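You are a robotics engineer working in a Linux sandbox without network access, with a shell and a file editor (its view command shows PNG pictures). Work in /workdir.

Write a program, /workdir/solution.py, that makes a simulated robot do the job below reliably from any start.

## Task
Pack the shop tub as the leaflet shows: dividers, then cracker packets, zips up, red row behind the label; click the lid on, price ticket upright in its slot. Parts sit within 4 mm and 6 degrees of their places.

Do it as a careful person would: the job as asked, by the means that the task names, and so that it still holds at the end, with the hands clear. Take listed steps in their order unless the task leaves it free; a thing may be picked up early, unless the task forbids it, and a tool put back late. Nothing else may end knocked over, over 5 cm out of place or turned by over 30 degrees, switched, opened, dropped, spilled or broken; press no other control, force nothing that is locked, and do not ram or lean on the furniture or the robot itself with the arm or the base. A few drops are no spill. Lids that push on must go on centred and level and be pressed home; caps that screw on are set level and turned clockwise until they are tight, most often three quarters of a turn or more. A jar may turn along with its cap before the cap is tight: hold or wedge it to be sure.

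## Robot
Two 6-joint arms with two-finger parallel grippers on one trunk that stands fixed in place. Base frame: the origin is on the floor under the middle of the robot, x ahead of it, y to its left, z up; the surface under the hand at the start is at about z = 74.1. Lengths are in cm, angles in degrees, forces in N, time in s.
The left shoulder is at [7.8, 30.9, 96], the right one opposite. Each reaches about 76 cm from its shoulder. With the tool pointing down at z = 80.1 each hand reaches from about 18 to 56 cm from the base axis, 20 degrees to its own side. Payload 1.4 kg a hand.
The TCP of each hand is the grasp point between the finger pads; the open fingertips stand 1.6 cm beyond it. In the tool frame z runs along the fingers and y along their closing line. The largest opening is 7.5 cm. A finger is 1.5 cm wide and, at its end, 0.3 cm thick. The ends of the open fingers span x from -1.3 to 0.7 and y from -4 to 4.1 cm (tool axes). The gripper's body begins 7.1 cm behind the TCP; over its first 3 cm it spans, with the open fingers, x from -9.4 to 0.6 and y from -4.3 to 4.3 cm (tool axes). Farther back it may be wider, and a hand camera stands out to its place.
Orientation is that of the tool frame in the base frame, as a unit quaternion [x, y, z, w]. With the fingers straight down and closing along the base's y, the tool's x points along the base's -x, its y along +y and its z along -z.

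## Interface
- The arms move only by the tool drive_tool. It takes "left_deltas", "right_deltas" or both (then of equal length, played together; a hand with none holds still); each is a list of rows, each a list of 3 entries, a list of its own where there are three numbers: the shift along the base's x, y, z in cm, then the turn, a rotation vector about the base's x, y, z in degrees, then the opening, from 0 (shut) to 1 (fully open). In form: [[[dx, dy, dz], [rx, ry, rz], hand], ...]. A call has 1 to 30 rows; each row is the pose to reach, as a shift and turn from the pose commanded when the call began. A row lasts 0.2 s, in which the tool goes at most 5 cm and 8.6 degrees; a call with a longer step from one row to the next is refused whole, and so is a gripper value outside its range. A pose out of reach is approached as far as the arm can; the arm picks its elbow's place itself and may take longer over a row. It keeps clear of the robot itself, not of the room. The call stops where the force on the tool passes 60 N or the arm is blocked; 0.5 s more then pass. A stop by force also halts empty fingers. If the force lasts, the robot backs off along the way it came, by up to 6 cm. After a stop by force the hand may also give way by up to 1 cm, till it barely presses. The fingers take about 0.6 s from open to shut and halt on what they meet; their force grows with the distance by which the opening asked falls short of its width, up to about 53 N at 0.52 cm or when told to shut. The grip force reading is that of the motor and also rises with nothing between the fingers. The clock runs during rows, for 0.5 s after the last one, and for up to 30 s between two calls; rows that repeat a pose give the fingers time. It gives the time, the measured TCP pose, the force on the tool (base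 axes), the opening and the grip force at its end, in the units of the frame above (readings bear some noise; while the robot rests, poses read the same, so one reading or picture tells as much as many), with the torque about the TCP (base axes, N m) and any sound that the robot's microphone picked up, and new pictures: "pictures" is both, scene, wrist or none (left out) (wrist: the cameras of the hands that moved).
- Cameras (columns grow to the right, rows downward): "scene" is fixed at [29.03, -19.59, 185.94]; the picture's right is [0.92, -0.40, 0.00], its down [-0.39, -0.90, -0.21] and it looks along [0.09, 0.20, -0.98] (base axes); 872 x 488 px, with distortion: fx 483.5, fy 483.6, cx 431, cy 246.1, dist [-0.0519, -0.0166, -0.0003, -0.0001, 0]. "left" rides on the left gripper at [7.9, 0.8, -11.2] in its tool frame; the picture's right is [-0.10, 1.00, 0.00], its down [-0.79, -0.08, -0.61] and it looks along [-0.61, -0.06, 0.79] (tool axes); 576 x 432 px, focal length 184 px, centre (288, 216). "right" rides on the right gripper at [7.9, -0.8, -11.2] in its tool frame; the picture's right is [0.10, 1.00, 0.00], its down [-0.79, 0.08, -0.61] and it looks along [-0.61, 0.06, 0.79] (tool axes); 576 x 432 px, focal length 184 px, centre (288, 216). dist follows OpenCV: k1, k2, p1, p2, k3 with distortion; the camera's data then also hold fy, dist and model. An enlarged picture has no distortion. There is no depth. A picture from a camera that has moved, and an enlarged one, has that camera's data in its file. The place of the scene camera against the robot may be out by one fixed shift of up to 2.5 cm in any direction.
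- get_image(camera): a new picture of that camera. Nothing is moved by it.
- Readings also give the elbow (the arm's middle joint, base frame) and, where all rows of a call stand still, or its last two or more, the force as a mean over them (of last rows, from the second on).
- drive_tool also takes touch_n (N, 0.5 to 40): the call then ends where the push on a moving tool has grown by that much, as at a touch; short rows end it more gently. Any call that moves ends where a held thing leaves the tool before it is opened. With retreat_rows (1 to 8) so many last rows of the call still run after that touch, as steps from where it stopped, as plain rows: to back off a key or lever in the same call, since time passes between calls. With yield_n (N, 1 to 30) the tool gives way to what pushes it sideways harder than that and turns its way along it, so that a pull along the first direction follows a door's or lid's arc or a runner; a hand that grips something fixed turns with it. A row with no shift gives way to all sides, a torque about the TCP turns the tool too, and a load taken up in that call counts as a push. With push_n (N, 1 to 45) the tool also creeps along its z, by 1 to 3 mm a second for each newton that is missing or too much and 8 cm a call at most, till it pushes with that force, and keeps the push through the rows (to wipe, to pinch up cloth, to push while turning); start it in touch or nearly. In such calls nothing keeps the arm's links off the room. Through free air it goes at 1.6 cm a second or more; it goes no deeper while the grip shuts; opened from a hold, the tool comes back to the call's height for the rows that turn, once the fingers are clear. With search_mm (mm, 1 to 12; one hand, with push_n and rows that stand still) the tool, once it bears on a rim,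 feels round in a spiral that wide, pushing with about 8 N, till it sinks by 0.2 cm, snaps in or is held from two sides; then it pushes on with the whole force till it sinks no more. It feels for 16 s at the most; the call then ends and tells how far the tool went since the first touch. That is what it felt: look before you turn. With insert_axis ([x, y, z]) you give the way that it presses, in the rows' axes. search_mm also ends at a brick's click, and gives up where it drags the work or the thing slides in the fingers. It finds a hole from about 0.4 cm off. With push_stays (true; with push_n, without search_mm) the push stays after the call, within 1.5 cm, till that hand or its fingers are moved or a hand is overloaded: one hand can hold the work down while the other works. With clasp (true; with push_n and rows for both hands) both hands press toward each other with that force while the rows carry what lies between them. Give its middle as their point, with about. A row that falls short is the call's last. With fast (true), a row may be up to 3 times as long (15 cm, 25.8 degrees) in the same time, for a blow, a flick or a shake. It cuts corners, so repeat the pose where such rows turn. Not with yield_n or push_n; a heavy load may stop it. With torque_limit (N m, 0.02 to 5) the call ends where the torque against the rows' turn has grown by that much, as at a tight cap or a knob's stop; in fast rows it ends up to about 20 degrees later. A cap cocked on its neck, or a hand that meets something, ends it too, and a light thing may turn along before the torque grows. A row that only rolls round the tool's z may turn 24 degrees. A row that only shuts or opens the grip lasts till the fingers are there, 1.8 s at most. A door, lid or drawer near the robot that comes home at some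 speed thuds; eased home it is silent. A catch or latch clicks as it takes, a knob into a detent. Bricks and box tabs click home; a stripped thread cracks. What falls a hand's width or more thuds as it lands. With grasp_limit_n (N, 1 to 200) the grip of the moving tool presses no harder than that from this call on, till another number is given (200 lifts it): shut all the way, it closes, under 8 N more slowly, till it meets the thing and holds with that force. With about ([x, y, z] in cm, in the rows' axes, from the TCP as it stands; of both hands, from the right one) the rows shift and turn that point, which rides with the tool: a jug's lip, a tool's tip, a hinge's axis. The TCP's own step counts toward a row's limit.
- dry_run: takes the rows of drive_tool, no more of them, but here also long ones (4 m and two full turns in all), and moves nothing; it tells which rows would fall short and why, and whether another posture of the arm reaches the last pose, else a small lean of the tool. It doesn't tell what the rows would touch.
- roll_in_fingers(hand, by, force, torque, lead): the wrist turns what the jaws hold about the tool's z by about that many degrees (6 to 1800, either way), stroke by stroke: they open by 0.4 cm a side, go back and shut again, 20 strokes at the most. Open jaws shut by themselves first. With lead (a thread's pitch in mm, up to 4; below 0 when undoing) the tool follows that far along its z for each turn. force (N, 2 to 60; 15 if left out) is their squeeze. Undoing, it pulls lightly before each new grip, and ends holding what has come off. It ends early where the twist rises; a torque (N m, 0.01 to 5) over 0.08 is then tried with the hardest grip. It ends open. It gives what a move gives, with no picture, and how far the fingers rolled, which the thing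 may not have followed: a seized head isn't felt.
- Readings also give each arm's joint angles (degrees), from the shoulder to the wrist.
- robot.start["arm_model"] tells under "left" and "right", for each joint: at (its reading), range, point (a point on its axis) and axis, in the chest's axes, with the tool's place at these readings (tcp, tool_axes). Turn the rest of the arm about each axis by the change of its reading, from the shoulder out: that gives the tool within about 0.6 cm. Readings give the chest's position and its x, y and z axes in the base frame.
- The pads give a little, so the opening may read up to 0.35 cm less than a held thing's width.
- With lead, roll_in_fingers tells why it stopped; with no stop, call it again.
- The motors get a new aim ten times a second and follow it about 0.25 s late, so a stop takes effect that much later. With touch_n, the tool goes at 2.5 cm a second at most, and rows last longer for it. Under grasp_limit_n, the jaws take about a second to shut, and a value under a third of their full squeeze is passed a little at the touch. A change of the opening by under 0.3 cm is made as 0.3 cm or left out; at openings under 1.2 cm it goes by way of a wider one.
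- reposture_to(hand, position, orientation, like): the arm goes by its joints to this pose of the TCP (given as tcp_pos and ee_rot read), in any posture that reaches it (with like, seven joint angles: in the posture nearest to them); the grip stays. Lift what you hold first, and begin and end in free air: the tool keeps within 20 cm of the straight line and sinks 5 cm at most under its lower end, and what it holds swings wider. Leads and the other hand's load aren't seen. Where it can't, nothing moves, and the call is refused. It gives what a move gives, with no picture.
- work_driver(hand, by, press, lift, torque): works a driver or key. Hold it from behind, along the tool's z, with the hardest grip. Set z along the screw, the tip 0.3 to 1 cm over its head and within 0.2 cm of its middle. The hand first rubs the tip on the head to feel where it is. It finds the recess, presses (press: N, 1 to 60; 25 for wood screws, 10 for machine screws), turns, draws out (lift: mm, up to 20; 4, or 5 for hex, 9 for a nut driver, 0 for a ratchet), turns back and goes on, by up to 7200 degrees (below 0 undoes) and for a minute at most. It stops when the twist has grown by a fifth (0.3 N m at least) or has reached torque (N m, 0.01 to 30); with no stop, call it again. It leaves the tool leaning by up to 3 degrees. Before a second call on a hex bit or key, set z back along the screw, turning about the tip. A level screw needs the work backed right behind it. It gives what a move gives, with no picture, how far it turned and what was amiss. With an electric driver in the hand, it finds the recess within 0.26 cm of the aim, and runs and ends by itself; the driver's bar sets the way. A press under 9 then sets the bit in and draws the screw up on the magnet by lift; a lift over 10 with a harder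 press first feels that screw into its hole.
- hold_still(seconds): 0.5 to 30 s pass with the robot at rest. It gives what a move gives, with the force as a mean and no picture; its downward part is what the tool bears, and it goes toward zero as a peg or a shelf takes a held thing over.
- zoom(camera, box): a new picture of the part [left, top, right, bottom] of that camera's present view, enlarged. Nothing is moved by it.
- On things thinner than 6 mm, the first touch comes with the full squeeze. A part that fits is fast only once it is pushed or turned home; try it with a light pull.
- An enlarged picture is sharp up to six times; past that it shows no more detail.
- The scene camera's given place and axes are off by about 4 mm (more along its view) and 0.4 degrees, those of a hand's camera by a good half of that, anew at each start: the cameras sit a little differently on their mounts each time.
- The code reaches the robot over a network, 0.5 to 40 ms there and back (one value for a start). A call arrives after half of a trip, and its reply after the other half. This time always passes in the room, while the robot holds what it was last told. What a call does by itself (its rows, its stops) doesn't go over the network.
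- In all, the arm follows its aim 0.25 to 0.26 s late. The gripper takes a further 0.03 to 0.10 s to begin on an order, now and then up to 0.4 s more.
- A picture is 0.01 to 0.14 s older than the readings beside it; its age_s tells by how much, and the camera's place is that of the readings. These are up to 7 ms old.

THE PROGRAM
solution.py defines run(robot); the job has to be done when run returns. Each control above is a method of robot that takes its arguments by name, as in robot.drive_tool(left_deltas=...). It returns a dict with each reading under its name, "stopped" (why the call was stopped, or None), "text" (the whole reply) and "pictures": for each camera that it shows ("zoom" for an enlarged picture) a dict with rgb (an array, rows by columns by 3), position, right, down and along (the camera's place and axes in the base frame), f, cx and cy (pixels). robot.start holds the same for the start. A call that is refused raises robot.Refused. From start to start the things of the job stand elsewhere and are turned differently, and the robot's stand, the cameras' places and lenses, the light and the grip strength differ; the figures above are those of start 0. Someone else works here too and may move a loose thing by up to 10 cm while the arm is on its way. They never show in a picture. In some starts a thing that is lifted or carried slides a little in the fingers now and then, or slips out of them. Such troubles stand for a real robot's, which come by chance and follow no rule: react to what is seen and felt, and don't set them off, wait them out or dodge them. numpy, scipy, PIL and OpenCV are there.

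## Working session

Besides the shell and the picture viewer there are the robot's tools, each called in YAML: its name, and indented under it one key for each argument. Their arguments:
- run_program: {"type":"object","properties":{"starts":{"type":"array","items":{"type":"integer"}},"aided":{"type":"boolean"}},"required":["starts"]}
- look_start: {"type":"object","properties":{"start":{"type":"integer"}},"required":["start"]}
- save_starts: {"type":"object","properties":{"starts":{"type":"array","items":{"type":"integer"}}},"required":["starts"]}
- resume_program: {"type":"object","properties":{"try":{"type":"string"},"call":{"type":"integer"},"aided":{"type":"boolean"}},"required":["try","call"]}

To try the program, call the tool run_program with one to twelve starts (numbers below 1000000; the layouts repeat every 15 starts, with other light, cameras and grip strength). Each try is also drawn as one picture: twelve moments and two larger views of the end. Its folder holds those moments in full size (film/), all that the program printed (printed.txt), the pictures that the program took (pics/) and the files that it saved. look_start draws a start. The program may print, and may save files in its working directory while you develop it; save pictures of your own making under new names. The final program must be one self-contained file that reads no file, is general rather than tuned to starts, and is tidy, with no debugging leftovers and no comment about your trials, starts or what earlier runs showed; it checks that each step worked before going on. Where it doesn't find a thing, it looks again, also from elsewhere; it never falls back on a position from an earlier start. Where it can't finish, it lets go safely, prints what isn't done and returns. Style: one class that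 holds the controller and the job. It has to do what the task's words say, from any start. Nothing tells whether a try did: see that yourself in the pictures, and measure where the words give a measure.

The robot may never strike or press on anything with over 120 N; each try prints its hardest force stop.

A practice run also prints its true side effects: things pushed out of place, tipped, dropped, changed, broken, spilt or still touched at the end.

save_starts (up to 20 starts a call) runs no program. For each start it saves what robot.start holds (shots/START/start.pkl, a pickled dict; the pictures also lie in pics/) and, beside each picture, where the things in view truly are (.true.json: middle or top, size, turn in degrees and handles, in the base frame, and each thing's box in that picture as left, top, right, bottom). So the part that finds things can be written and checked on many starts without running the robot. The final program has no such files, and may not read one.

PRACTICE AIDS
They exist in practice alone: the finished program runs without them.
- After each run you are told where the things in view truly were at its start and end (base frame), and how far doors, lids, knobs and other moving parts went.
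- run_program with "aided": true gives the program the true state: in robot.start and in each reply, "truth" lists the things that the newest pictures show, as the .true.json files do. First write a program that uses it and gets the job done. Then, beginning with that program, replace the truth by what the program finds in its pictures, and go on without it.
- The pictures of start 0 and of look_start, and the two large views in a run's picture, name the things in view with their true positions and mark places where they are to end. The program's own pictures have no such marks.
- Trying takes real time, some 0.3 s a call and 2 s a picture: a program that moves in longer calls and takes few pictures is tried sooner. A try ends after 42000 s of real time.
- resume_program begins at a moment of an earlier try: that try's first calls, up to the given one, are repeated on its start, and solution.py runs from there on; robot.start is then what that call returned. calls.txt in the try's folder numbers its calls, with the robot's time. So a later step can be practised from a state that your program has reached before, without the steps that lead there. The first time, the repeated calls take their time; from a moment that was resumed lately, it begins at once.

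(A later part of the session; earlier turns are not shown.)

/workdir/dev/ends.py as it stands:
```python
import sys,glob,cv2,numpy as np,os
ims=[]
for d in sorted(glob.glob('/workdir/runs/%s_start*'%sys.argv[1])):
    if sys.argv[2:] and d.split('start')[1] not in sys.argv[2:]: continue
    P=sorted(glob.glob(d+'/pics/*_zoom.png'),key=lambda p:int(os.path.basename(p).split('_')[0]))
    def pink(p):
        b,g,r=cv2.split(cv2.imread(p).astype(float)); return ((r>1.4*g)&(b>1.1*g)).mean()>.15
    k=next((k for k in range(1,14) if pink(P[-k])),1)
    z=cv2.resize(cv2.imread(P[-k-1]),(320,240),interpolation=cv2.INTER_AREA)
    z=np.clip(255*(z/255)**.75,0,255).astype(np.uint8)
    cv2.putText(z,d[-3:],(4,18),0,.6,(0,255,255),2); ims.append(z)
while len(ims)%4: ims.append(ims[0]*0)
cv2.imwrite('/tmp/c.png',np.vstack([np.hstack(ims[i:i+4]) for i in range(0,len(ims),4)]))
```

run_program:
  starts: [228,229,230,231,232,233,234,235,236,237,238,239]
  aided: false

```text
start 228: the program ran to its end; ended at 1022 s after 633 calls; force stops 0; side effects: none; picture: runs/162_start228/film.png
truly, at the start (base frame, cm): shop tub middle [57.9, 5.0, 78.4], turned -95.0 degrees; red cracker packet middle [50.2, -17.9, 78.4], turned -96.0 degrees; red cracker packet middle [60.8, -12.0, 78.4], turned -96.0 degrees; red cracker packet middle [44.5, -24.4, 78.4], turned -96.0 degrees; orange cracker packet middle [46.0, -10.4, 78.4], turned -96.0 degrees; orange cracker packet middle [59.3, -26.0, 78.4], turned -96.0 degrees; orange cracker packet middle [55.1, -18.5, 78.4], turned -96.0 degrees; green cracker packet middle [55.9, -11.5, 78.4], turned -96.0 degrees; green cracker packet middle [45.3, -17.4, 78.4], turned -96.0 degrees; green cracker packet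 middle [54.4, -25.5, 78.4], turned -96.0 degrees; white cracker packet middle [60.1, -19.0, 78.4], turned -96.0 degrees; white cracker packet middle [51.0, -10.9, 78.4], turned -96.0 degrees; white cracker packet middle [49.5, -24.9, 78.4], turned -96.0 degrees; short divider middle [45.9, 32.4, 76.8], turned -118.0 degrees; short divider middle [48.2, 31.2, 76.8], turned -118.0 degrees; long divider middle [50.4, 30.0, 76.8], turned -118.0 degrees
truly, at the end (base frame, cm): shop tub middle [34.2, 0.5, 78.4], turned -90.0 degrees; red cracker packet middle [29.8, 0.2, 78.2], turned -90.0 degrees; red cracker packet middle [29.8, 6.5, 78.2], turned -89.0 degrees; red cracker packet middle [29.8, -5.9, 78.2], turned -90.0 degrees; orange cracker packet middle [32.7, -5.8, 78.2], turned -90.0 degrees; orange cracker packet middle [32.8, 6.5, 78.2], turned -90.0 degrees; orange cracker packet middle [32.7, 0.2, 78.2], turned -90.0 degrees; green cracker packet middle [35.6, 0.3, 78.2], turned -90.0 degrees; green cracker packet middle [35.5, -6.0, 78.2], turned -90.0 degrees; green cracker packet middle [35.8, 6.6, 78.2], turned -90.0 degrees; white cracker packet middle [38.7, 6.6, 78.2], turned -90.0 degrees; white cracker packet middle [38.8, -6.1, 78.2], turned -90.0 degrees; white cracker packet middle [38.7, 0.5, 78.2], turned -90.0 degrees; short divider middle [34.2, -2.7, 76.6], turned -180.0 degrees; short divider middle [34.2, 3.6, 76.6], turned 0.0 degrees; long divider middle [37.2, 0.5, 76.6], turned -90.0 degrees
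The tub is packed, its lid is on and the ticket stands in its slot.

start 229: the program ran to its end; ended at 1035 s after 620 calls; force stops 0; side effects: none; picture: runs/162_start229/film.png
truly, at the start (base frame, cm): shop tub middle [53.6, -2.4, 78.6], turned -71.0 degrees; red cracker packet middle [53.7, -30.5, 78.6], turned -60.0 degrees; red cracker packet middle [58.5, -19.9, 78.6], turned -60.0 degrees; red cracker packet middle [53.0, -38.7, 78.6], turned -60.0 degrees; orange cracker packet middle [46.3, -27.1, 78.6], turned -60.0 degrees; orange cracker packet middle [65.3, -31.5, 78.6], turned -60.0 degrees; orange cracker packet middle [57.8, -28.1, 78.6], turned -60.0 degrees; green cracker packet middle [54.5, -22.3, 78.6], turned -60.0 degrees; green cracker packet middle [49.7, -32.9, 78.6], turned -60.0 degrees; green cracker packet middle [61.2, -33.9, 78.6], turned -60.0 degrees; white cracker packet middle [61.9, -25.7, 78.6], turned -60.0 degrees; white cracker packet middle [50.4, -24.7, 78.6], turned -60.0 degrees; white cracker packet middle [57.1, -36.3, 78.6], turned -60.0 degrees; short divider middle [42.9, 23.7, 77.1], turned -74.0 degrees; short divider middle [45.3, 24.4, 77.1], turned -74.0 degrees; long divider middle [47.7, 25.1, 77.1], turned -74.0 degrees
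truly, at the end (base frame, cm): shop tub middle [37.4, -1.0, 78.6], turned -88.0 degrees; red cracker packet middle [33.2, -1.2, 78.4], turned 92.0 degrees; red cracker packet middle [33.0, 4.8, 78.4], turned 92.0 degrees; red cracker packet middle [33.3, -7.3, 78.4], turned 92.0 degrees; orange cracker packet middle [36.1, -7.2, 78.4], turned -88.0 degrees; orange cracker packet middle [35.8, 4.9, 78.4], turned 92.0 degrees; orange cracker packet middle [36.2, -1.0, 78.4], turned 92.0 degrees; green cracker packet middle [38.8, -1.0, 78.4], turned -88.0 degrees; green cracker packet middle [39.0, -7.2, 78.4], turned 91.0 degrees; green cracker packet middle [38.7, 5.0, 78.4], turned 92.0 degrees; white cracker packet middle [41.9, -7.0, 78.4], turned -89.0 degrees; white cracker packet middle [41.7, -1.1, 78.4], turned 91.0 degrees; short divider middle [37.5, -4.1, 76.9], turned 2.0 degrees; short divider middle [37.3, 2.0, 76.9], turned 2.0 degrees; long divider middle [40.3, -1.0, 76.9], turned -88.0 degrees; long divider middle [37.4, -1.0, 76.9], turned -88.0 degrees
The tub is packed, its lid is on and the ticket stands in its slot.

start 230: the program ran to its end; ended at 987 s after 531 calls; force stops 0; side effects: none; picture: runs/162_start230/film.png
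truly, at the start (base frame, cm): shop tub middle [56.7, -12.3, 79.4], turned -128.0 degrees; red cracker packet middle [40.5, -39.0, 79.4], turned -72.0 degrees; red cracker packet middle [47.8, -29.2, 79.4], turned -72.0 degrees; red cracker packet middle [37.9, -47.2, 79.4], turned -72.0 degrees; orange cracker packet middle [33.6, -33.8, 79.4], turned -72.0 degrees; orange cracker packet middle [52.2, -42.7, 79.4], turned -72.0 degrees; orange cracker packet middle [45.3, -37.5, 79.4], turned -72.0 degrees; green cracker packet middle [43.1, -30.7, 79.4], turned -72.0 degrees; green cracker packet middle [35.8, -40.5, 79.4], turned -72.0 degrees; green cracker packet middle [47.4, -44.2, 79.4], turned -72.0 degrees; white cracker packet middle [50.0, -35.9, 79.4], turned -72.0 degrees; white cracker packet middle [38.4, -32.2, 79.4], turned -72.0 degrees; white cracker packet middle [42.7, -45.7, 79.4], turned -72.0 degrees; short divider middle [46.0, 25.1, 77.7], turned -128.0 degrees; short divider middle [48.1, 23.5, 77.7], turned -128.0 degrees; long divider middle [50.1, 21.9, 77.7], turned -128.0 degrees
truly, at the end (base frame, cm): shop tub middle [37.6, -0.9, 79.4], turned -89.0 degrees; red cracker packet middle [33.1, -0.9, 79.2], turned 91.0 degrees; red cracker packet middle [32.9, 5.4, 79.2], turned -89.0 degrees; red cracker packet middle [33.0, -7.4, 79.2], turned 91.0 degrees; orange cracker packet middle [36.2, -7.2, 79.2], turned -89.0 degrees; orange cracker packet middle [36.1, 5.4, 79.2], turned -89.0 degrees; orange cracker packet middle [36.1, -1.0, 79.2], turned -89.0 degrees; green cracker packet middle [39.2, -0.9, 79.2], turned -89.0 degrees; green cracker packet middle [39.3, -7.2, 79.2], turned -89.0 degrees; green cracker packet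 middle [47.8, -43.2, 79.4], turned -80.0 degrees; white cracker packet middle [51.5, -35.4, 79.4], turned -80.0 degrees; white cracker packet middle [40.3, -30.2, 79.4], turned -80.0 degrees; white cracker packet middle [42.9, -44.1, 79.4], turned -80.0 degrees; short divider middle [37.7, -4.0, 77.5], turned -179.0 degrees; short divider middle [37.6, 2.3, 77.5], turned -179.0 degrees; long divider middle [40.6, -0.8, 77.5], turned 90.0 degrees
Stopped: the tray does not stay in its place. Not done: green packet, white packet, white packet, white packet, tray back in its place, lid, ticket, rack back in its place, left hand clear, right hand clear.

start 231: the program ran to its end; ended at 1091 s after 647 calls; force stops 0; side effects: none; picture: runs/162_start231/film.png
truly, at the start (base frame, cm): shop tub middle [58.0, -6.0, 79.6], turned -117.0 degrees; red cracker packet middle [50.3, -31.1, 79.6], turned -129.0 degrees; red cracker packet middle [62.1, -31.9, 79.6], turned -129.0 degrees; red cracker packet middle [42.2, -33.4, 79.6], turned -129.0 degrees; orange cracker packet middle [50.9, -22.7, 79.6], turned -129.0 degrees; orange cracker packet middle [53.4, -42.5, 79.6], turned -129.0 degrees; orange cracker packet middle [54.0, -34.2, 79.6], turned -129.0 degrees; green cracker packet middle [58.4, -28.9, 79.6], turned -129.0 degrees; green cracker packet middle [46.5, -28.1, 79.6], turned -129.0 degrees; green cracker packet middle [49.7, -39.5, 79.6], turned -129.0 degrees; white cracker packet middle [57.8, -37.2, 79.6], turned -129.0 degrees; white cracker packet middle [54.6, -25.8, 79.6], turned -129.0 degrees; white cracker packet middle [45.9, -36.4, 79.6], turned -129.0 degrees; short divider middle [48.2, 20.0, 78.0],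 turned -78.0 degrees; short divider middle [50.7, 20.5, 78.0], turned -78.0 degrees; long divider middle [53.1, 21.0, 78.0], turned -78.0 degrees
truly, at the end (base frame, cm): shop tub middle [37.0, -1.1, 79.6], turned -90.0 degrees; red cracker packet middle [32.7, -1.2, 79.4], turned -90.0 degrees; red cracker packet middle [32.7, 5.1, 79.4], turned -90.0 degrees; red cracker packet middle [32.8, -7.3, 79.4], turned -90.0 degrees; orange cracker packet middle [35.7, -7.4, 79.4], turned -90.0 degrees; orange cracker packet middle [35.6, -1.2, 79.4], turned -90.0 degrees; green cracker packet middle [38.6, -1.1, 79.4], turned -90.0 degrees; green cracker packet middle [38.4, -7.3, 79.4], turned -89.0 degrees; white cracker packet middle [41.5, 5.1, 79.4], turned -90.0 degrees; white cracker packet middle [41.4, -7.3, 79.4], turned -90.0 degrees; white cracker packet middle [41.5, -1.2, 79.4], turned -90.0 degrees; short divider middle [37.1, -4.2, 77.8], turned 0.0 degrees; long divider middle [40.0, -1.2, 77.8], turned -90.0 degrees; long divider middle [37.1, -1.2, 77.8], turned -90.0 degrees; long divider middle [34.1, -1.2, 77.8], turned -90.0 degrees; price ticket middle [37.0, -1.0, 87.9], turned -90.0 degrees
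The tub is packed, its lid is on and the ticket stands in its slot.

start 232: the program ran to its end; ended at 911 s after 564 calls; force stops 0; side effects: none; picture: runs/162_start232/film.png
truly, at the start (base frame, cm): shop tub middle [51.4, 5.0, 78.2], turned -84.0 degrees; red cracker packet middle [43.1, -22.9, 78.2], turned -105.0 degrees; red cracker packet middle [54.0, -18.8, 78.2], turned -105.0 degrees; red cracker packet middle [36.8, -28.1, 78.2], turned -105.0 degrees; orange cracker packet middle [40.3, -15.1, 78.2], turned -105.0 degrees; orange cracker packet middle [50.6, -31.8, 78.2], turned -105.0 degrees; orange cracker packet middle [47.7, -24.1, 78.2], turned -105.0 degrees; green cracker packet middle [49.5, -17.6, 78.2], turned -105.0 degrees; green cracker packet middle [38.6, -21.6, 78.2], turned -105.0 degrees; green cracker packet middle [46.0, -30.6, 78.2], turned -105.0 degrees; white cracker packet middle [52.3, -25.3, 78.2], turned -105.0 degrees; white cracker packet middle [44.9, -16.4, 78.2], turned -105.0 degrees; white cracker packet middle [41.4, -29.4, 78.2], turned -105.0 degrees; short divider middle [40.0, 38.5, 76.7], turned -85.0 degrees; short divider middle [42.5, 38.7, 76.7], turned -85.0 degrees; long divider middle [44.9, 39.0, 76.7], turned -85.0 degrees
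truly, at the end (base frame, cm): shop tub middle [36.2, 1.0, 78.2], turned -90.0 degrees; red cracker packet middle [31.9, 0.8, 78.1], turned -89.0 degrees; red cracker packet middle [32.0, 6.7, 78.1], turned -89.0 degrees; red cracker packet middle [31.9, -5.0, 78.1], turned -89.0 degrees; orange cracker packet middle [34.9, -5.1, 78.1], turned -90.0 degrees; orange cracker packet middle [34.8, 6.9, 78.1], turned -90.0 degrees; orange cracker packet middle [34.8, 0.9, 78.1], turned -89.0 degrees; green cracker packet middle [37.6, 0.9, 78.1], turned -90.0 degrees; green cracker packet middle [37.8, -5.3, 78.1], turned -90.0 degrees; green cracker packet middle [37.7, 6.9, 78.1], turned -90.0 degrees; white cracker packet middle [40.5, 6.9, 78.1], turned -90.0 degrees; white cracker packet middle [40.6, -5.3, 78.1], turned -90.0 degrees; white cracker packet middle [40.5, 0.8, 78.1], turned -89.0 degrees; short divider middle [36.2, -2.1, 76.5], turned 0.0 degrees; short divider middle [36.2, 4.0, 76.5], turned 0.0 degrees; long divider middle [39.1, 1.0, 76.5], turned -90.0 degrees
The tub is packed, its lid is on and the ticket stands in its slot.

start 233: the program ran to its end; ended at 981 s after 591 calls; force stops 0; side effects: none; picture: runs/162_start233/film.png
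truly, at the start (base frame, cm): shop tub middle [53.6, -8.3, 78.6], turned -115.0 degrees; red cracker packet middle [47.3, -33.0, 78.6], turned -92.0 degrees; red cracker packet middle [57.4, -26.5, 78.6], turned -92.0 degrees; red cracker packet middle [42.2, -39.7, 78.6], turned -92.0 degrees; orange cracker packet middle [42.8, -25.9, 78.6], turned -92.0 degrees; orange cracker packet middle [56.8, -40.3, 78.6], turned -92.0 degrees; orange cracker packet middle [52.2, -33.2, 78.6], turned -92.0 degrees; green cracker packet middle [52.5, -26.3, 78.6], turned -92.0 degrees; green cracker packet middle [42.5, -32.8, 78.6], turned -92.0 degrees; green cracker packet middle [51.9, -40.1, 78.6], turned -92.0 degrees; white cracker packet middle [57.1, -33.4, 78.6], turned -92.0 degrees; white cracker packet middle [47.6, -26.1, 78.6], turned -92.0 degrees; white cracker packet middle [47.0, -39.9, 78.6], turned -92.0 degrees; short divider middle [55.2, 31.1, 77.0], turned -123.0 degrees; short divider middle [57.3, 29.7, 77.0], turned -123.0 degrees; long divider middle [59.4, 28.3, 77.0], turned -123.0 degrees
truly, at the end (base frame, cm): shop tub middle [37.1, -0.4, 78.6], turned -90.0 degrees; red cracker packet middle [32.7, -0.5, 78.4], turned -89.0 degrees; red cracker packet middle [32.6, 5.7, 78.4], turned -90.0 degrees; red cracker packet middle [32.7, -6.7, 78.4], turned -89.0 degrees; orange cracker packet middle [35.7, -6.8, 78.4], turned -89.0 degrees; orange cracker packet middle [35.6, 5.7, 78.4], turned 90.0 degrees; orange cracker packet middle [35.8, -0.5, 78.4], turned -90.0 degrees; green cracker packet middle [38.5, -0.4, 78.4], turned -90.0 degrees; green cracker packet middle [38.7, -6.7, 78.4], turned -89.0 degrees; white cracker packet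 middle [41.4, 5.8, 78.4], turned 91.0 degrees; white cracker packet middle [41.7, -6.7, 78.4], turned -89.0 degrees; short divider middle [37.1, -3.5, 76.8], turned -179.0 degrees; short divider middle [37.0, 2.8, 76.8], turned -179.0 degrees; long divider middle [40.0, -0.3, 76.8], turned 90.0 degrees; long divider middle [37.1, -0.3, 76.8], turned 90.0 degrees; long divider middle [34.1, -0.4, 76.8], turned 90.0 degrees
The tub is packed, its lid is on and the ticket stands in its slot.

start 234: the program ran to its end; ended at 1177 s after 681 calls; force stops 0; side effects: none; picture: runs/162_start234/film.png
truly, at the start (base frame, cm): shop tub middle [57.0, -10.2, 78.5], turned -76.0 degrees; red cracker packet middle [47.0, -38.2, 78.5], turned -68.0 degrees; red cracker packet middle [53.6, -28.0, 78.5], turned -68.0 degrees; red cracker packet middle [45.0, -46.7, 78.5], turned -68.0 degrees; orange cracker packet middle [39.7, -33.5, 78.5], turned -68.0 degrees; orange cracker packet middle [58.9, -41.1, 78.5], turned -68.0 degrees; orange cracker packet middle [51.6, -36.4, 78.5], turned -68.0 degrees; green cracker packet middle [49.0, -29.8, 78.5], turned -68.0 degrees; green cracker packet middle [42.4, -40.1, 78.5], turned -68.0 degrees; green cracker packet middle [54.2, -43.0, 78.5], turned -68.0 degrees; white cracker packet middle [56.2, -34.5, 78.5], turned -68.0 degrees; white cracker packet middle [44.3, -31.7, 78.5], turned -68.0 degrees; white cracker packet middle [49.6, -44.8, 78.5], turned -68.0 degrees; short divider middle [50.4, 17.6, 76.8], turned -126.0 degrees; short divider middle [52.5, 16.1, 76.8], turned -126.0 degrees; long divider middle [54.6, 14.6, 76.8], turned -126.0 degrees
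truly, at the end (base frame, cm): shop tub middle [36.4, -1.5, 78.5], turned -89.0 degrees; red cracker packet middle [32.1, -1.6, 78.3], turned 91.0 degrees; red cracker packet middle [31.8, 4.8, 78.3], turned -89.0 degrees; red cracker packet middle [32.1, -8.1, 78.3], turned 91.0 degrees; orange cracker packet middle [35.1, -8.0, 78.3], turned 91.0 degrees; orange cracker packet middle [34.8, 4.8, 78.3], turned 91.0 degrees; orange cracker packet middle [34.9, -1.6, 78.3], turned 91.0 degrees; green cracker packet middle [38.1, -1.7, 78.3], turned -89.0 degrees; green cracker packet middle [38.0, -8.0, 78.3], turned 91.0 degrees; white cracker packet middle [40.8, 4.8, 78.3], turned 91.0 degrees; white cracker packet middle [41.0, -8.0, 78.3], turned 91.0 degrees; short divider middle [36.5, -4.7, 76.6], turned 1.0 degrees; short divider middle [36.4, 1.6, 76.6], turned 1.0 degrees; long divider middle [39.4, -1.5, 76.6], turned -90.0 degrees; long divider middle [36.4, -1.5, 76.6], turned 91.0 degrees; long divider middle [33.4, -1.6, 76.6], turned 91.0 degrees
The tub is packed, its lid is on and the ticket stands in its slot.

start 235: the program ran to its end; ended at 935 s after 583 calls; force stops 0; side effects: none; picture: runs/162_start235/film.png
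truly, at the start (base frame, cm): shop tub middle [55.3, -2.6, 79.5], turned -88.0 degrees; red cracker packet middle [49.8, -26.5, 79.5], turned -92.0 degrees; red cracker packet middle [59.4, -20.2, 79.5], turned -92.0 degrees; red cracker packet middle [44.9, -33.0, 79.5], turned -92.0 degrees; orange cracker packet middle [45.4, -19.7, 79.5], turned -92.0 degrees; orange cracker packet middle [58.9, -33.5, 79.5], turned -92.0 degrees; orange cracker packet middle [54.5, -26.7, 79.5], turned -92.0 degrees; green cracker packet middle [54.7, -20.1, 79.5], turned -92.0 degrees; green cracker packet middle [45.2, -26.4, 79.5], turned -92.0 degrees; green cracker packet middle [54.3, -33.3, 79.5], turned -92.0 degrees; white cracker packet middle [59.2, -26.8, 79.5], turned -92.0 degrees; white cracker packet middle [50.1, -19.9, 79.5], turned -92.0 degrees; white cracker packet middle [49.6, -33.1, 79.5], turned -92.0 degrees; short divider middle [45.1, 32.4, 77.9], turned -76.0 degrees; short divider middle [47.5, 33.0, 77.9], turned -76.0 degrees; long divider middle [49.8, 33.5, 77.9], turned -76.0 degrees
truly, at the end (base frame, cm): shop tub middle [39.4, -1.4, 79.5], turned -91.0 degrees; red cracker packet middle [35.3, -1.5, 79.3], turned -90.0 degrees; red cracker packet middle [35.3, 4.5, 79.3], turned -91.0 degrees; red cracker packet middle [35.1, -7.4, 79.3], turned -90.0 degrees; orange cracker packet middle [37.9, -7.5, 79.3], turned -91.0 degrees; orange cracker packet middle [38.2, 4.3, 79.3], turned -91.0 degrees; orange cracker packet middle [38.2, -1.4, 79.3], turned -90.0 degrees; green cracker packet middle [40.9, -1.5, 79.3], turned -90.0 degrees; green cracker packet middle [40.7, -7.5, 79.3], turned -91.0 degrees; green cracker packet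 middle [40.9, 4.3, 79.3], turned -91.0 degrees; white cracker packet middle [43.8, 4.5, 79.3], turned -90.0 degrees; white cracker packet middle [43.7, -7.5, 79.3], turned -90.0 degrees; short divider middle [39.4, -4.5, 77.8], turned -1.0 degrees; short divider middle [39.5, 1.5, 77.8], turned -1.0 degrees; long divider middle [42.2, -1.5, 77.8], turned -91.0 degrees; long divider middle [39.5, -1.4, 77.8], turned -91.0 degrees
The tub is packed, its lid is on and the ticket stands in its slot.

start 236: the program ran to its end; ended at 1240 s after 709 calls; force stops 0; side effects: none; picture: runs/162_start236/film.png
truly, at the start (base frame, cm): shop tub middle [54.2, 1.6, 77.8], turned -74.0 degrees; red cracker packet middle [50.9, -23.7, 77.8], turned -105.0 degrees; red cracker packet middle [61.6, -19.6, 77.8], turned -105.0 degrees; red cracker packet middle [44.8, -28.9, 77.8], turned -105.0 degrees; orange cracker packet middle [48.1, -16.1, 77.8], turned -105.0 degrees; orange cracker packet middle [58.3, -32.4, 77.8], turned -105.0 degrees; orange cracker packet middle [55.4, -24.9, 77.8], turned -105.0 degrees; green cracker packet middle [57.1, -18.5, 77.8], turned -105.0 degrees; green cracker packet middle [46.4, -22.5, 77.8], turned -105.0 degrees; green cracker packet middle [53.8, -31.3, 77.8], turned -105.0 degrees; white cracker packet middle [60.0, -26.0, 77.8], turned -105.0 degrees; white cracker packet middle [52.6, -17.3, 77.8], turned -105.0 degrees; white cracker packet middle [49.3, -30.1, 77.8], turned -105.0 degrees; short divider middle [36.8, 26.3, 76.3], turned -71.0 degrees; short divider middle [39.1, 27.0, 76.3], turned -71.0 degrees; long divider middle [41.4, 27.8, 76.3], turned -71.0 degrees
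truly, at the end (base frame, cm): shop tub middle [37.9, -0.7, 77.8], turned -89.0 degrees; red cracker packet middle [33.7, -0.8, 77.6], turned -89.0 degrees; red cracker packet middle [33.6, 5.1, 77.6], turned -89.0 degrees; red cracker packet middle [33.7, -6.8, 77.6], turned -89.0 degrees; orange cracker packet middle [36.6, -6.6, 77.6], turned -89.0 degrees; orange cracker packet middle [36.5, 5.0, 77.6], turned -89.0 degrees; orange cracker packet middle [36.5, -0.8, 77.6], turned -89.0 degrees; green cracker packet middle [39.4, -0.7, 77.6], turned -89.0 degrees; green cracker packet middle [39.4, -6.6, 77.6], turned -89.0 degrees; green cracker packet middle [39.2, 5.1, 77.6], turned -90.0 degrees; white cracker packet middle [42.1, 5.2, 77.6], turned -89.0 degrees; white cracker packet middle [42.2, -6.7, 77.6], turned -89.0 degrees; white cracker packet middle [42.1, -0.8, 77.6], turned -89.0 degrees; short divider middle [37.9, -3.7, 76.1], turned 1.0 degrees; short divider middle [37.9, 2.2, 76.1], turned 1.0 degrees; long divider middle [40.7, -0.7, 76.1], turned -90.0 degrees
The tub is packed, its lid is on and the ticket stands in its slot.

start 237: the program ran to its end; ended at 918 s after 562 calls; force stops 0; side effects: none; picture: runs/162_start237/film.png
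truly, at the start (base frame, cm): shop tub middle [52.6, 11.1, 79.6], turned -80.0 degrees; red cracker packet middle [53.4, -13.5, 79.6], turned -93.0 degrees; red cracker packet middle [63.2, -7.2, 79.6], turned -93.0 degrees; red cracker packet middle [48.3, -20.1, 79.6], turned -93.0 degrees; orange cracker packet middle [48.9, -6.6, 79.6], turned -93.0 degrees; orange cracker packet middle [62.6, -20.7, 79.6], turned -93.0 degrees; orange cracker packet middle [58.1, -13.7, 79.6], turned -93.0 degrees; green cracker packet middle [58.4, -7.0, 79.6], turned -93.0 degrees; green cracker packet middle [48.6, -13.3, 79.6], turned -93.0 degrees; green cracker packet middle [57.8, -20.5, 79.6], turned -93.0 degrees; white cracker packet middle [62.9, -14.0, 79.6], turned -93.0 degrees; white cracker packet middle [53.7, -6.8, 79.6], turned -93.0 degrees; white cracker packet middle [53.1, -20.3, 79.6], turned -93.0 degrees; short divider middle [38.2, 49.0, 78.1], turned -87.0 degrees; short divider middle [40.7, 49.1, 78.1], turned -87.0 degrees; long divider middle [43.1, 49.2, 78.1], turned -87.0 degrees
truly, at the end (base frame, cm): shop tub middle [36.7, -0.9, 79.6], turned -90.0 degrees; red cracker packet middle [32.6, -1.0, 79.4], turned -90.0 degrees; red cracker packet middle [32.5, 5.0, 79.4], turned -90.0 degrees; red cracker packet middle [32.5, -7.1, 79.4], turned -90.0 degrees; orange cracker packet middle [35.3, -7.1, 79.4], turned -90.0 degrees; orange cracker packet middle [35.3, 5.1, 79.4], turned 90.0 degrees; green cracker packet middle [38.3, -7.1, 79.4], turned -90.0 degrees; green cracker packet middle [38.3, 4.9, 79.4], turned -90.0 degrees; white cracker packet middle [41.1, -7.2, 79.4], turned -90.0 degrees; white cracker packet middle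 [41.2, -1.0, 79.4], turned -90.0 degrees; short divider middle [36.8, -4.0, 77.9], turned 179.0 degrees; short divider middle [36.8, 2.1, 77.9], turned 179.0 degrees; long divider middle [39.6, -1.0, 77.9], turned 90.0 degrees; long divider middle [36.8, -1.0, 77.9], turned -90.0 degrees; long divider middle [34.0, -0.9, 77.9], turned -90.0 degrees; price ticket middle [36.8, -0.8, 87.8], turned 90.0 degrees
The tub is packed, its lid is on and the ticket stands in its slot.

start 238: the program ran to its end; ended at 949 s after 557 calls; force stops 0; side effects: none; picture: runs/162_start238/film.png
truly, at the start (base frame, cm): shop tub middle [51.0, 13.4, 78.6], turned -70.0 degrees; red cracker packet middle [52.2, -12.2, 78.6], turned -95.0 degrees; red cracker packet middle [62.2, -6.4, 78.6], turned -95.0 degrees; red cracker packet middle [46.9, -18.4, 78.6], turned -95.0 degrees; orange cracker packet middle [48.1, -5.1, 78.6], turned -95.0 degrees; orange cracker packet middle [60.9, -19.7, 78.6], turned -95.0 degrees; orange cracker packet middle [56.9, -12.6, 78.6], turned -95.0 degrees; green cracker packet middle [57.5, -5.9, 78.6], turned -95.0 degrees; green cracker packet middle [47.5, -11.7, 78.6], turned -95.0 degrees; green cracker packet middle [56.2, -19.3, 78.6], turned -95.0 degrees; white cracker packet middle [61.6, -13.1, 78.6], turned -95.0 degrees; white cracker packet middle [52.8, -5.5, 78.6], turned -95.0 degrees; white cracker packet middle [51.5, -18.8, 78.6], turned -95.0 degrees; short divider middle [39.7, 33.7, 77.0], turned -65.0 degrees; short divider middle [41.9, 34.7, 77.0], turned -65.0 degrees; long divider middle [44.1, 35.8, 77.0], turned -65.0 degrees
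truly, at the end (base frame, cm): shop tub middle [37.2, -1.2, 78.6], turned -90.0 degrees; red cracker packet middle [32.9, -1.3, 78.4], turned -90.0 degrees; red cracker packet middle [32.9, 4.7, 78.4], turned -90.0 degrees; red cracker packet middle [32.8, -7.3, 78.4], turned -90.0 degrees; orange cracker packet middle [35.7, -7.2, 78.4], turned -90.0 degrees; orange cracker packet middle [35.7, 4.7, 78.4], turned -90.0 degrees; orange cracker packet middle [35.6, -1.3, 78.4], turned -90.0 degrees; green cracker packet middle [38.4, -7.2, 78.4], turned -90.0 degrees; green cracker packet middle [38.6, 4.7, 78.4], turned -90.0 degrees; white cracker packet middle [41.4, -7.2, 78.4], turned -89.0 degrees; white cracker packet middle [41.5, -1.3, 78.4], turned -90.0 degrees; short divider middle [37.2, -4.2, 76.8], turned 0.0 degrees; short divider middle [37.2, 1.8, 76.8], turned 0.0 degrees; long divider middle [40.0, -1.2, 76.8], turned -90.0 degrees; long divider middle [37.2, -1.2, 76.8], turned -90.0 degrees; long divider middle [34.4, -1.2, 76.8], turned -90.0 degrees
The tub is packed, its lid is on and the ticket stands in its slot.

start 239: the program ran to its end; ended at 913 s after 548 calls; force stops 0; side effects: none; picture: runs/162_start239/film.png
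truly, at the start (base frame, cm): shop tub middle [56.4, -9.2, 78.4], turned -86.0 degrees; red cracker packet middle [49.9, -40.4, 78.4], turned -99.0 degrees; red cracker packet middle [60.3, -35.2, 78.4], turned -99.0 degrees; red cracker packet middle [44.1, -46.3, 78.4], turned -99.0 degrees; orange cracker packet middle [46.3, -33.0, 78.4], turned -99.0 degrees; orange cracker packet middle [58.2, -48.6, 78.4], turned -99.0 degrees; orange cracker packet middle [54.6, -41.2, 78.4], turned -99.0 degrees; green cracker packet middle [55.6, -34.5, 78.4], turned -99.0 degrees; green cracker packet middle [45.2, -39.7, 78.4], turned -99.0 degrees; green cracker packet middle [53.5, -47.8, 78.4], turned -99.0 degrees; white cracker packet middle [59.3, -41.9, 78.4], turned -99.0 degrees; white cracker packet middle [51.0, -33.8, 78.4], turned -99.0 degrees; white cracker packet middle [48.8, -47.1, 78.4], turned -99.0 degrees; short divider middle [43.4, 23.3, 76.9], turned -79.0 degrees; short divider middle [45.8, 23.7, 76.9], turned -79.0 degrees; long divider middle [48.3, 24.2, 76.9], turned -79.0 degrees
truly, at the end (base frame, cm): shop tub middle [38.3, -1.3, 78.4], turned -90.0 degrees; red cracker packet middle [34.0, -1.4, 78.3], turned -90.0 degrees; red cracker packet middle [34.0, 4.7, 78.3], turned -90.0 degrees; red cracker packet middle [34.1, -7.5, 78.3], turned -90.0 degrees; orange cracker packet middle [36.9, -7.4, 78.3], turned -90.0 degrees; green cracker packet middle [39.8, -1.3, 78.3], turned -90.0 degrees; green cracker packet middle [39.8, -7.5, 78.3], turned -90.0 degrees; white cracker packet middle [42.6, -7.5, 78.3], turned -90.0 degrees; short divider middle [38.3, -4.4, 76.7], turned 0.0 degrees; short divider middle [38.3, 1.7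, 76.7], turned 0.0 degrees; long divider middle [41.1, -1.3, 76.7], turned -90.0 degrees; long divider middle [38.3, -1.3, 76.7], turned -90.0 degrees; long divider middle [35.5, -1.4, 76.7], turned -90.0 degrees; price ticket middle [38.3, -1.2, 86.6], turned -90.0 degrees; shop tub lid middle [38.3, -1.3, 84.0], turned 90.0 degrees; divider stand middle [47.0, 24.0, 74.6], turned -79.0 degrees
The tub is packed, its lid is on and the ticket stands in its slot.
```

```bash
cd /workdir && cmp final_162.py solution.py && echo same && python3 dev/ends.py 162 && ls runs | tail -15 && wc -l solution.py && du -sh /workdir
```

```text
same
160_start222
161_start218
161_start222
162_start228
162_start229
162_start230
162_start231
162_start232
162_start233
162_start234
162_start235
162_start236
162_start237
162_start238
162_start239
2095 solution.py
5.9G	/workdir
```

View /tmp/c.png

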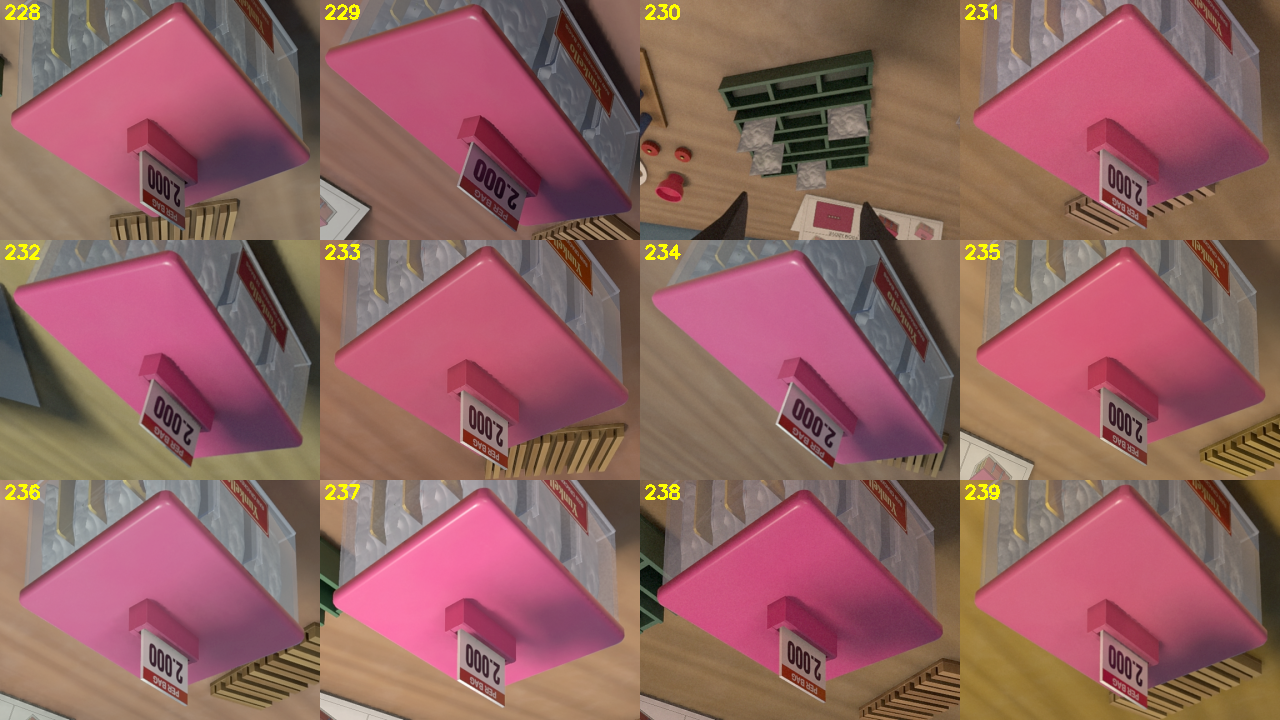

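```bash
cd /workdir && cat runs/162_start230/printed.txt && tail -60 runs/162_start230/calls.txt | cut -c1-220 && ls runs/162_start230 runs/162_start230/pics | tail -40
```

```text
Stopped: the tray does not stay in its place. Not done: green packet, white packet, white packet, white packet, tray back in its place, lid, ticket, rack back in its place, left hand clear, right hand clear.
472 862.9 s drive_tool
473 863.6 s drive_tool
474 863.6 s zoom
475 865.3 s zoom
476 867.0 s zoom
477 872.4 s drive_tool
478 873.1 s drive_tool
479 873.1 s zoom
480 875.1 s zoom
481 881.4 s drive_tool
482 885.6 s drive_tool
483 886.3 s drive_tool
484 886.3 s zoom
485 888.0 s zoom
486 889.6 s zoom
487 894.8 s drive_tool
488 899.0 s drive_tool
489 899.8 s drive_tool
490 899.8 s zoom
491 901.6 s zoom
492 908.1 s drive_tool
493 908.8 s drive_tool
494 908.8 s zoom
495 910.4 s zoom
496 912.0 s zoom
497 917.5 s drive_tool
498 918.2 s drive_tool
499 918.2 s zoom
500 920.1 s zoom
501 926.6 s drive_tool
502 927.4 s drive_tool
503 927.4 s zoom
504 929.0 s zoom
505 930.6 s zoom
506 936.1 s drive_tool
507 936.8 s drive_tool
508 936.8 s zoom
509 938.6 s zoom
510 945.1 s drive_tool
511 945.9 s drive_tool
512 945.9 s zoom
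513 947.5 s zoom
514 949.0 s zoom
515 954.5 s drive_tool
516 955.2 s drive_tool
517 955.2 s zoom
518 957.0 s zoom
519 963.4 s drive_tool
520 964.1 s drive_tool
521 964.1 s zoom
522 965.8 s zoom
523 967.5 s zoom
524 972.9 s drive_tool
525 973.6 s drive_tool
526 973.6 s zoom
527 975.6 s zoom
528 980.2 s drive_tool
529 982.5 s drive_tool
530 984.6 s drive_tool
531 987.2 s drive_tool
548_zoom.json
548_zoom.png
549_zoom.json
549_zoom.png
550_zoom.json
550_zoom.png
553_zoom.json
553_zoom.png
554_zoom.json
554_zoom.png
557_zoom.json
557_zoom.png
558_zoom.json
558_zoom.png
560_zoom.json
560_zoom.png
563_zoom.json
563_zoom.png
564_zoom.json
564_zoom.png
567_zoom.json
567_zoom.png
568_zoom.json
568_zoom.png
569_zoom.json
569_zoom.png
572_zoom.json
572_zoom.png
573_zoom.json
573_zoom.png
576_zoom.json
576_zoom.png
577_zoom.json
577_zoom.png
578_zoom.json
578_zoom.png
581_zoom.json
581_zoom.png
582_zoom.json
582_zoom.png
```

```bash
cd /workdir && grep -n "def approach" -A48 solution.py && grep -n "def seek" -A45 solution.py
```

```text
1258:    def approach(self, arm, stand, choose, rise, opening):
1259-        """Hovers over the grasp that choose() gives in the frame of stand, until a look confirms it."""
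1260-        for _ in range(5):
1261-            grasp = choose()
1262-            if grasp is None:
1263-                raise OutOfReach('the %s is out of reach' % stand.name)
1264-            before = self.pose(stand) @ grasp
1265-            self.travel(arm, self.above(arm, before, rise), opening)
1266-            hover = self.pose(arm)
1267-            self.locate(arm, stand)
1268-            moved = untwist(inverse(before) @ self.pose(stand) @ grasp) / sigmas(1, 6)
1269-            stayed = np.linalg.norm(self.pose(arm)[:3, 3] - hover[:3, 3]) < 1.5
1270-            if np.linalg.norm(moved) < 1 and stayed and self.reaches(arm, self.pose(stand) @ grasp):
1271-                return grasp
1272-        raise Setback('the %s does not stay in its place' % stand.name)
1273-
1274-    def descend(self, arm, target, touch=12):
1275-        """Comes down on a pose from straight above; returns by how much it was stopped short."""
1276-        over = shift(z=2.5) @ target
1277-        self.glide(arm, over if self.reaches(arm, over) else self.above(arm, target, 2.5))
1278-        for _ in range(3):
1279-            self.glide(arm, target, touch_n=touch)
1280-            short = self.pose(arm)[2, 3] - target[2, 3]
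1281-            if short > -.15 and (short < .3 or arm.force[2] > 4):
1282-                break
1283-        return short
1284-
1285-    def berth(self, stand, *poses):
1286-        """How far a stand would stay from the other things on its way through the poses."""
1287-        points = box_points(stand.hull)
1288-        way = [blend(a, b, part) for a, b in zip(poses, poses[1:]) for part in np.linspace(.15, 1, 7)] or poses
1289-        return self.room(np.vstack([apply(pose, points) for pose in way]), stand, *self.parts_of(stand)).min()
1290-
1291-    def detours(self, stand, goal):
1292-        """Poses by way of which a stand may slide to goal, those that keep clear of the other things first."""
1293-        start = self.pose(stand)
1294-        ahead, aside = (goal - start)[:2, 3]
1295-        poses = [blend(start, goal, .5), shift(y=aside) @ start, shift(ahead) @ start]
1296-        poses += [shift(x, y) @ blend(start, goal, part) for part in (0, .5) for x in (-3, -7) for y in (0, -3, 3)]
1297-        return sorted(poses, key=lambda pose: -min(self.berth(stand, start, pose, goal), 1.5))
1298-
1299-    def first_grip(self, arm, stand, grasps, opening, *poses):
1300-        """The first grasp that the arm reaches with the stand at each pose, clear of the other things."""
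1301-        probes, own = self.probes(arm, opening), self.parts_of(stand) if stand is self.tub else []
1302-        for grasp in grasps:
1303-            if (all(self.reaches(arm, pose @ grasp, shift(z=1.5) @ pose @ grasp) for pose in poses)
1304-                    and self.headroom(apply(poses[0] @ grasp, probes), stand, *own) > .15):
1305-                return grasp
1306-        return None
1240:    def seek(self, arm, thing):
1241-        """Searches for a thing round its last known place, first without moving."""
1242-        pose = self.pose(thing)
1243-        around = pose[:2, 3], (12, 12), heading(pose) + SWING
1244-        if not self.find(arm, thing, *around):
1245-            self.park(self.other(arm))
1246-            self.discover(arm, thing, *around)
1247-
1248-    def locate(self, arm, thing, *beside):
1249-        """Looks at a standing thing again, and at those beside; searches for it if it is no longer where it was."""
1250-        view = self.photograph(arm, self.extent(thing, *beside))
1251-        if not self.track(view, thing):
1252-            return self.seek(arm, thing)
1253-        for other in beside:
1254-            self.track(view, other)
1255-
1256-    # ------------------------------------------------------------ shifting things on the table
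1257-
1258-    def approach(self, arm, stand, choose, rise, opening):
1259-        """Hovers over the grasp that choose() gives in the frame of stand, until a look confirms it."""
1260-        for _ in range(5):
1261-            grasp = choose()
1262-            if grasp is None:
1263-                raise OutOfReach('the %s is out of reach' % stand.name)
1264-            before = self.pose(stand) @ grasp
1265-            self.travel(arm, self.above(arm, before, rise), opening)
1266-            hover = self.pose(arm)
1267-            self.locate(arm, stand)
1268-            moved = untwist(inverse(before) @ self.pose(stand) @ grasp) / sigmas(1, 6)
1269-            stayed = np.linalg.norm(self.pose(arm)[:3, 3] - hover[:3, 3]) < 1.5
1270-            if np.linalg.norm(moved) < 1 and stayed and self.reaches(arm, self.pose(stand) @ grasp):
1271-                return grasp
1272-        raise Setback('the %s does not stay in its place' % stand.name)
1273-
1274-    def descend(self, arm, target, touch=12):
1275-        """Comes down on a pose from straight above; returns by how much it was stopped short."""
1276-        over = shift(z=2.5) @ target
1277-        self.glide(arm, over if self.reaches(arm, over) else self.above(arm, target, 2.5))
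1278-        for _ in range(3):
1279-            self.glide(arm, target, touch_n=touch)
1280-            short = self.pose(arm)[2, 3] - target[2, 3]
1281-            if short > -.15 and (short < .3 or arm.force[2] > 4):
1282-                break
1283-        return short
1284-
1285-    def berth(self, stand, *poses):
```

```bash
cd /workdir && sed -n 380,475p runs/162_start230/calls.txt | tr '\n' ';' | cut -c1-4000; ls runs/162_start230; ls src dev
```

```text
380 670.8 s drive_tool;381 670.8 s zoom;382 671.7 s zoom;383 673.0 s drive_tool;384 674.1 s drive_tool;385 675.9 s drive_tool;386 675.9 s zoom;387 676.7 s zoom;388 681.0 s drive_tool;389 683.7 s drive_tool;390 683.7 s zoom;391 685.3 s zoom;392 686.9 s zoom;393 692.1 s drive_tool;394 696.3 s drive_tool;395 697.0 s drive_tool;396 697.0 s zoom;397 698.8 s zoom;398 705.4 s drive_tool;399 706.1 s drive_tool;400 706.1 s zoom;401 707.9 s zoom;402 709.5 s zoom;403 714.9 s drive_tool;404 715.6 s drive_tool;405 715.6 s zoom;406 717.4 s zoom;407 723.8 s drive_tool;408 724.7 s drive_tool;409 724.7 s zoom;410 726.3 s zoom;411 727.8 s zoom;412 733.3 s drive_tool;413 734.0 s drive_tool;414 734.0 s zoom;415 736.0 s zoom;416 742.5 s drive_tool;417 743.2 s drive_tool;418 743.2 s zoom;419 744.7 s zoom;420 746.4 s zoom;421 751.9 s drive_tool;422 752.6 s drive_tool;423 752.7 s zoom;424 754.5 s zoom;425 761.3 s drive_tool;426 762.0 s drive_tool;427 762.0 s zoom;428 763.8 s zoom;429 765.3 s zoom;430 770.7 s drive_tool;431 771.4 s drive_tool;432 771.5 s zoom;433 773.3 s zoom;434 779.5 s drive_tool;435 783.7 s drive_tool;436 784.5 s drive_tool;437 784.5 s zoom;438 786.2 s zoom;439 787.9 s zoom;440 793.1 s drive_tool;441 797.3 s drive_tool;442 798.0 s drive_tool;443 798.1 s zoom;444 799.9 s zoom;445 806.7 s drive_tool;446 807.4 s drive_tool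;447 807.5 s zoom;448 809.1 s zoom;449 810.7 s zoom;450 816.2 s drive_tool;451 816.9 s drive_tool;452 816.9 s zoom;453 818.9 s zoom;454 825.5 s drive_tool;455 826.3 s drive_tool;456 826.3 s zoom;457 828.0 s zoom;458 829.6 s zoom;459 835.0 s drive_tool;460 835.7 s drive_tool;461 835.7 s zoom;462 837.5 s zoom;463 844.1 s drive_tool;464 844.8 s drive_tool;465 844.8 s zoom;466 846.6 s zoom;467 848.3 s zoom;468 853.8 s drive_tool;469 854.5 s drive_tool;470 854.5 s zoom;471 856.4 s zoom;472 862.9 s drive_tool;473 863.6 s drive_tool;474 863.6 s zoom;475 865.3 s zoom;
calls.txt
film
film.png
pics
printed.txt
solution.py
dev:
aud.py
ba.py
ba2.py
col.py
col2.py
col3.py
col4.py
drop.py
e0.py
e1.py
e2.py
e3.py
e4.py
e5.py
e6.py
e7.py
e8.py
e9.py
ed.py
ends.py
falls.py
gd.sh
gr.sh
grip_head.py
ho.sh
hook.py
lay.py
layouts.pkl
lg.sh
lib0.py
lint.py
meas.py
null.py
off.py
pat.py
pkdata.py
pkeval.py
pkfit.py
pkviews.py
poses6.pkl
poses6b.pkl
poses8.pkl
rd.py
reach.py
rec.py
replay.py
scoops.py
sheet.py
sq.py
sq2.py
sq3.py
sq4.py
src_ctx2
src_ctx3
src_ctx5
src_ctx6
stats.py
t.py
t1.py
t2.py
t3.py
t4.py
t_hunt.py
t_show.py
tile.py
tinteval.py
tk.py
tl.sh
vis0.py
zoomfit.py

src:
a_geo.py
b_shapes.py
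c_vision.py
d_core.py
e_job.py
z_end.py
```

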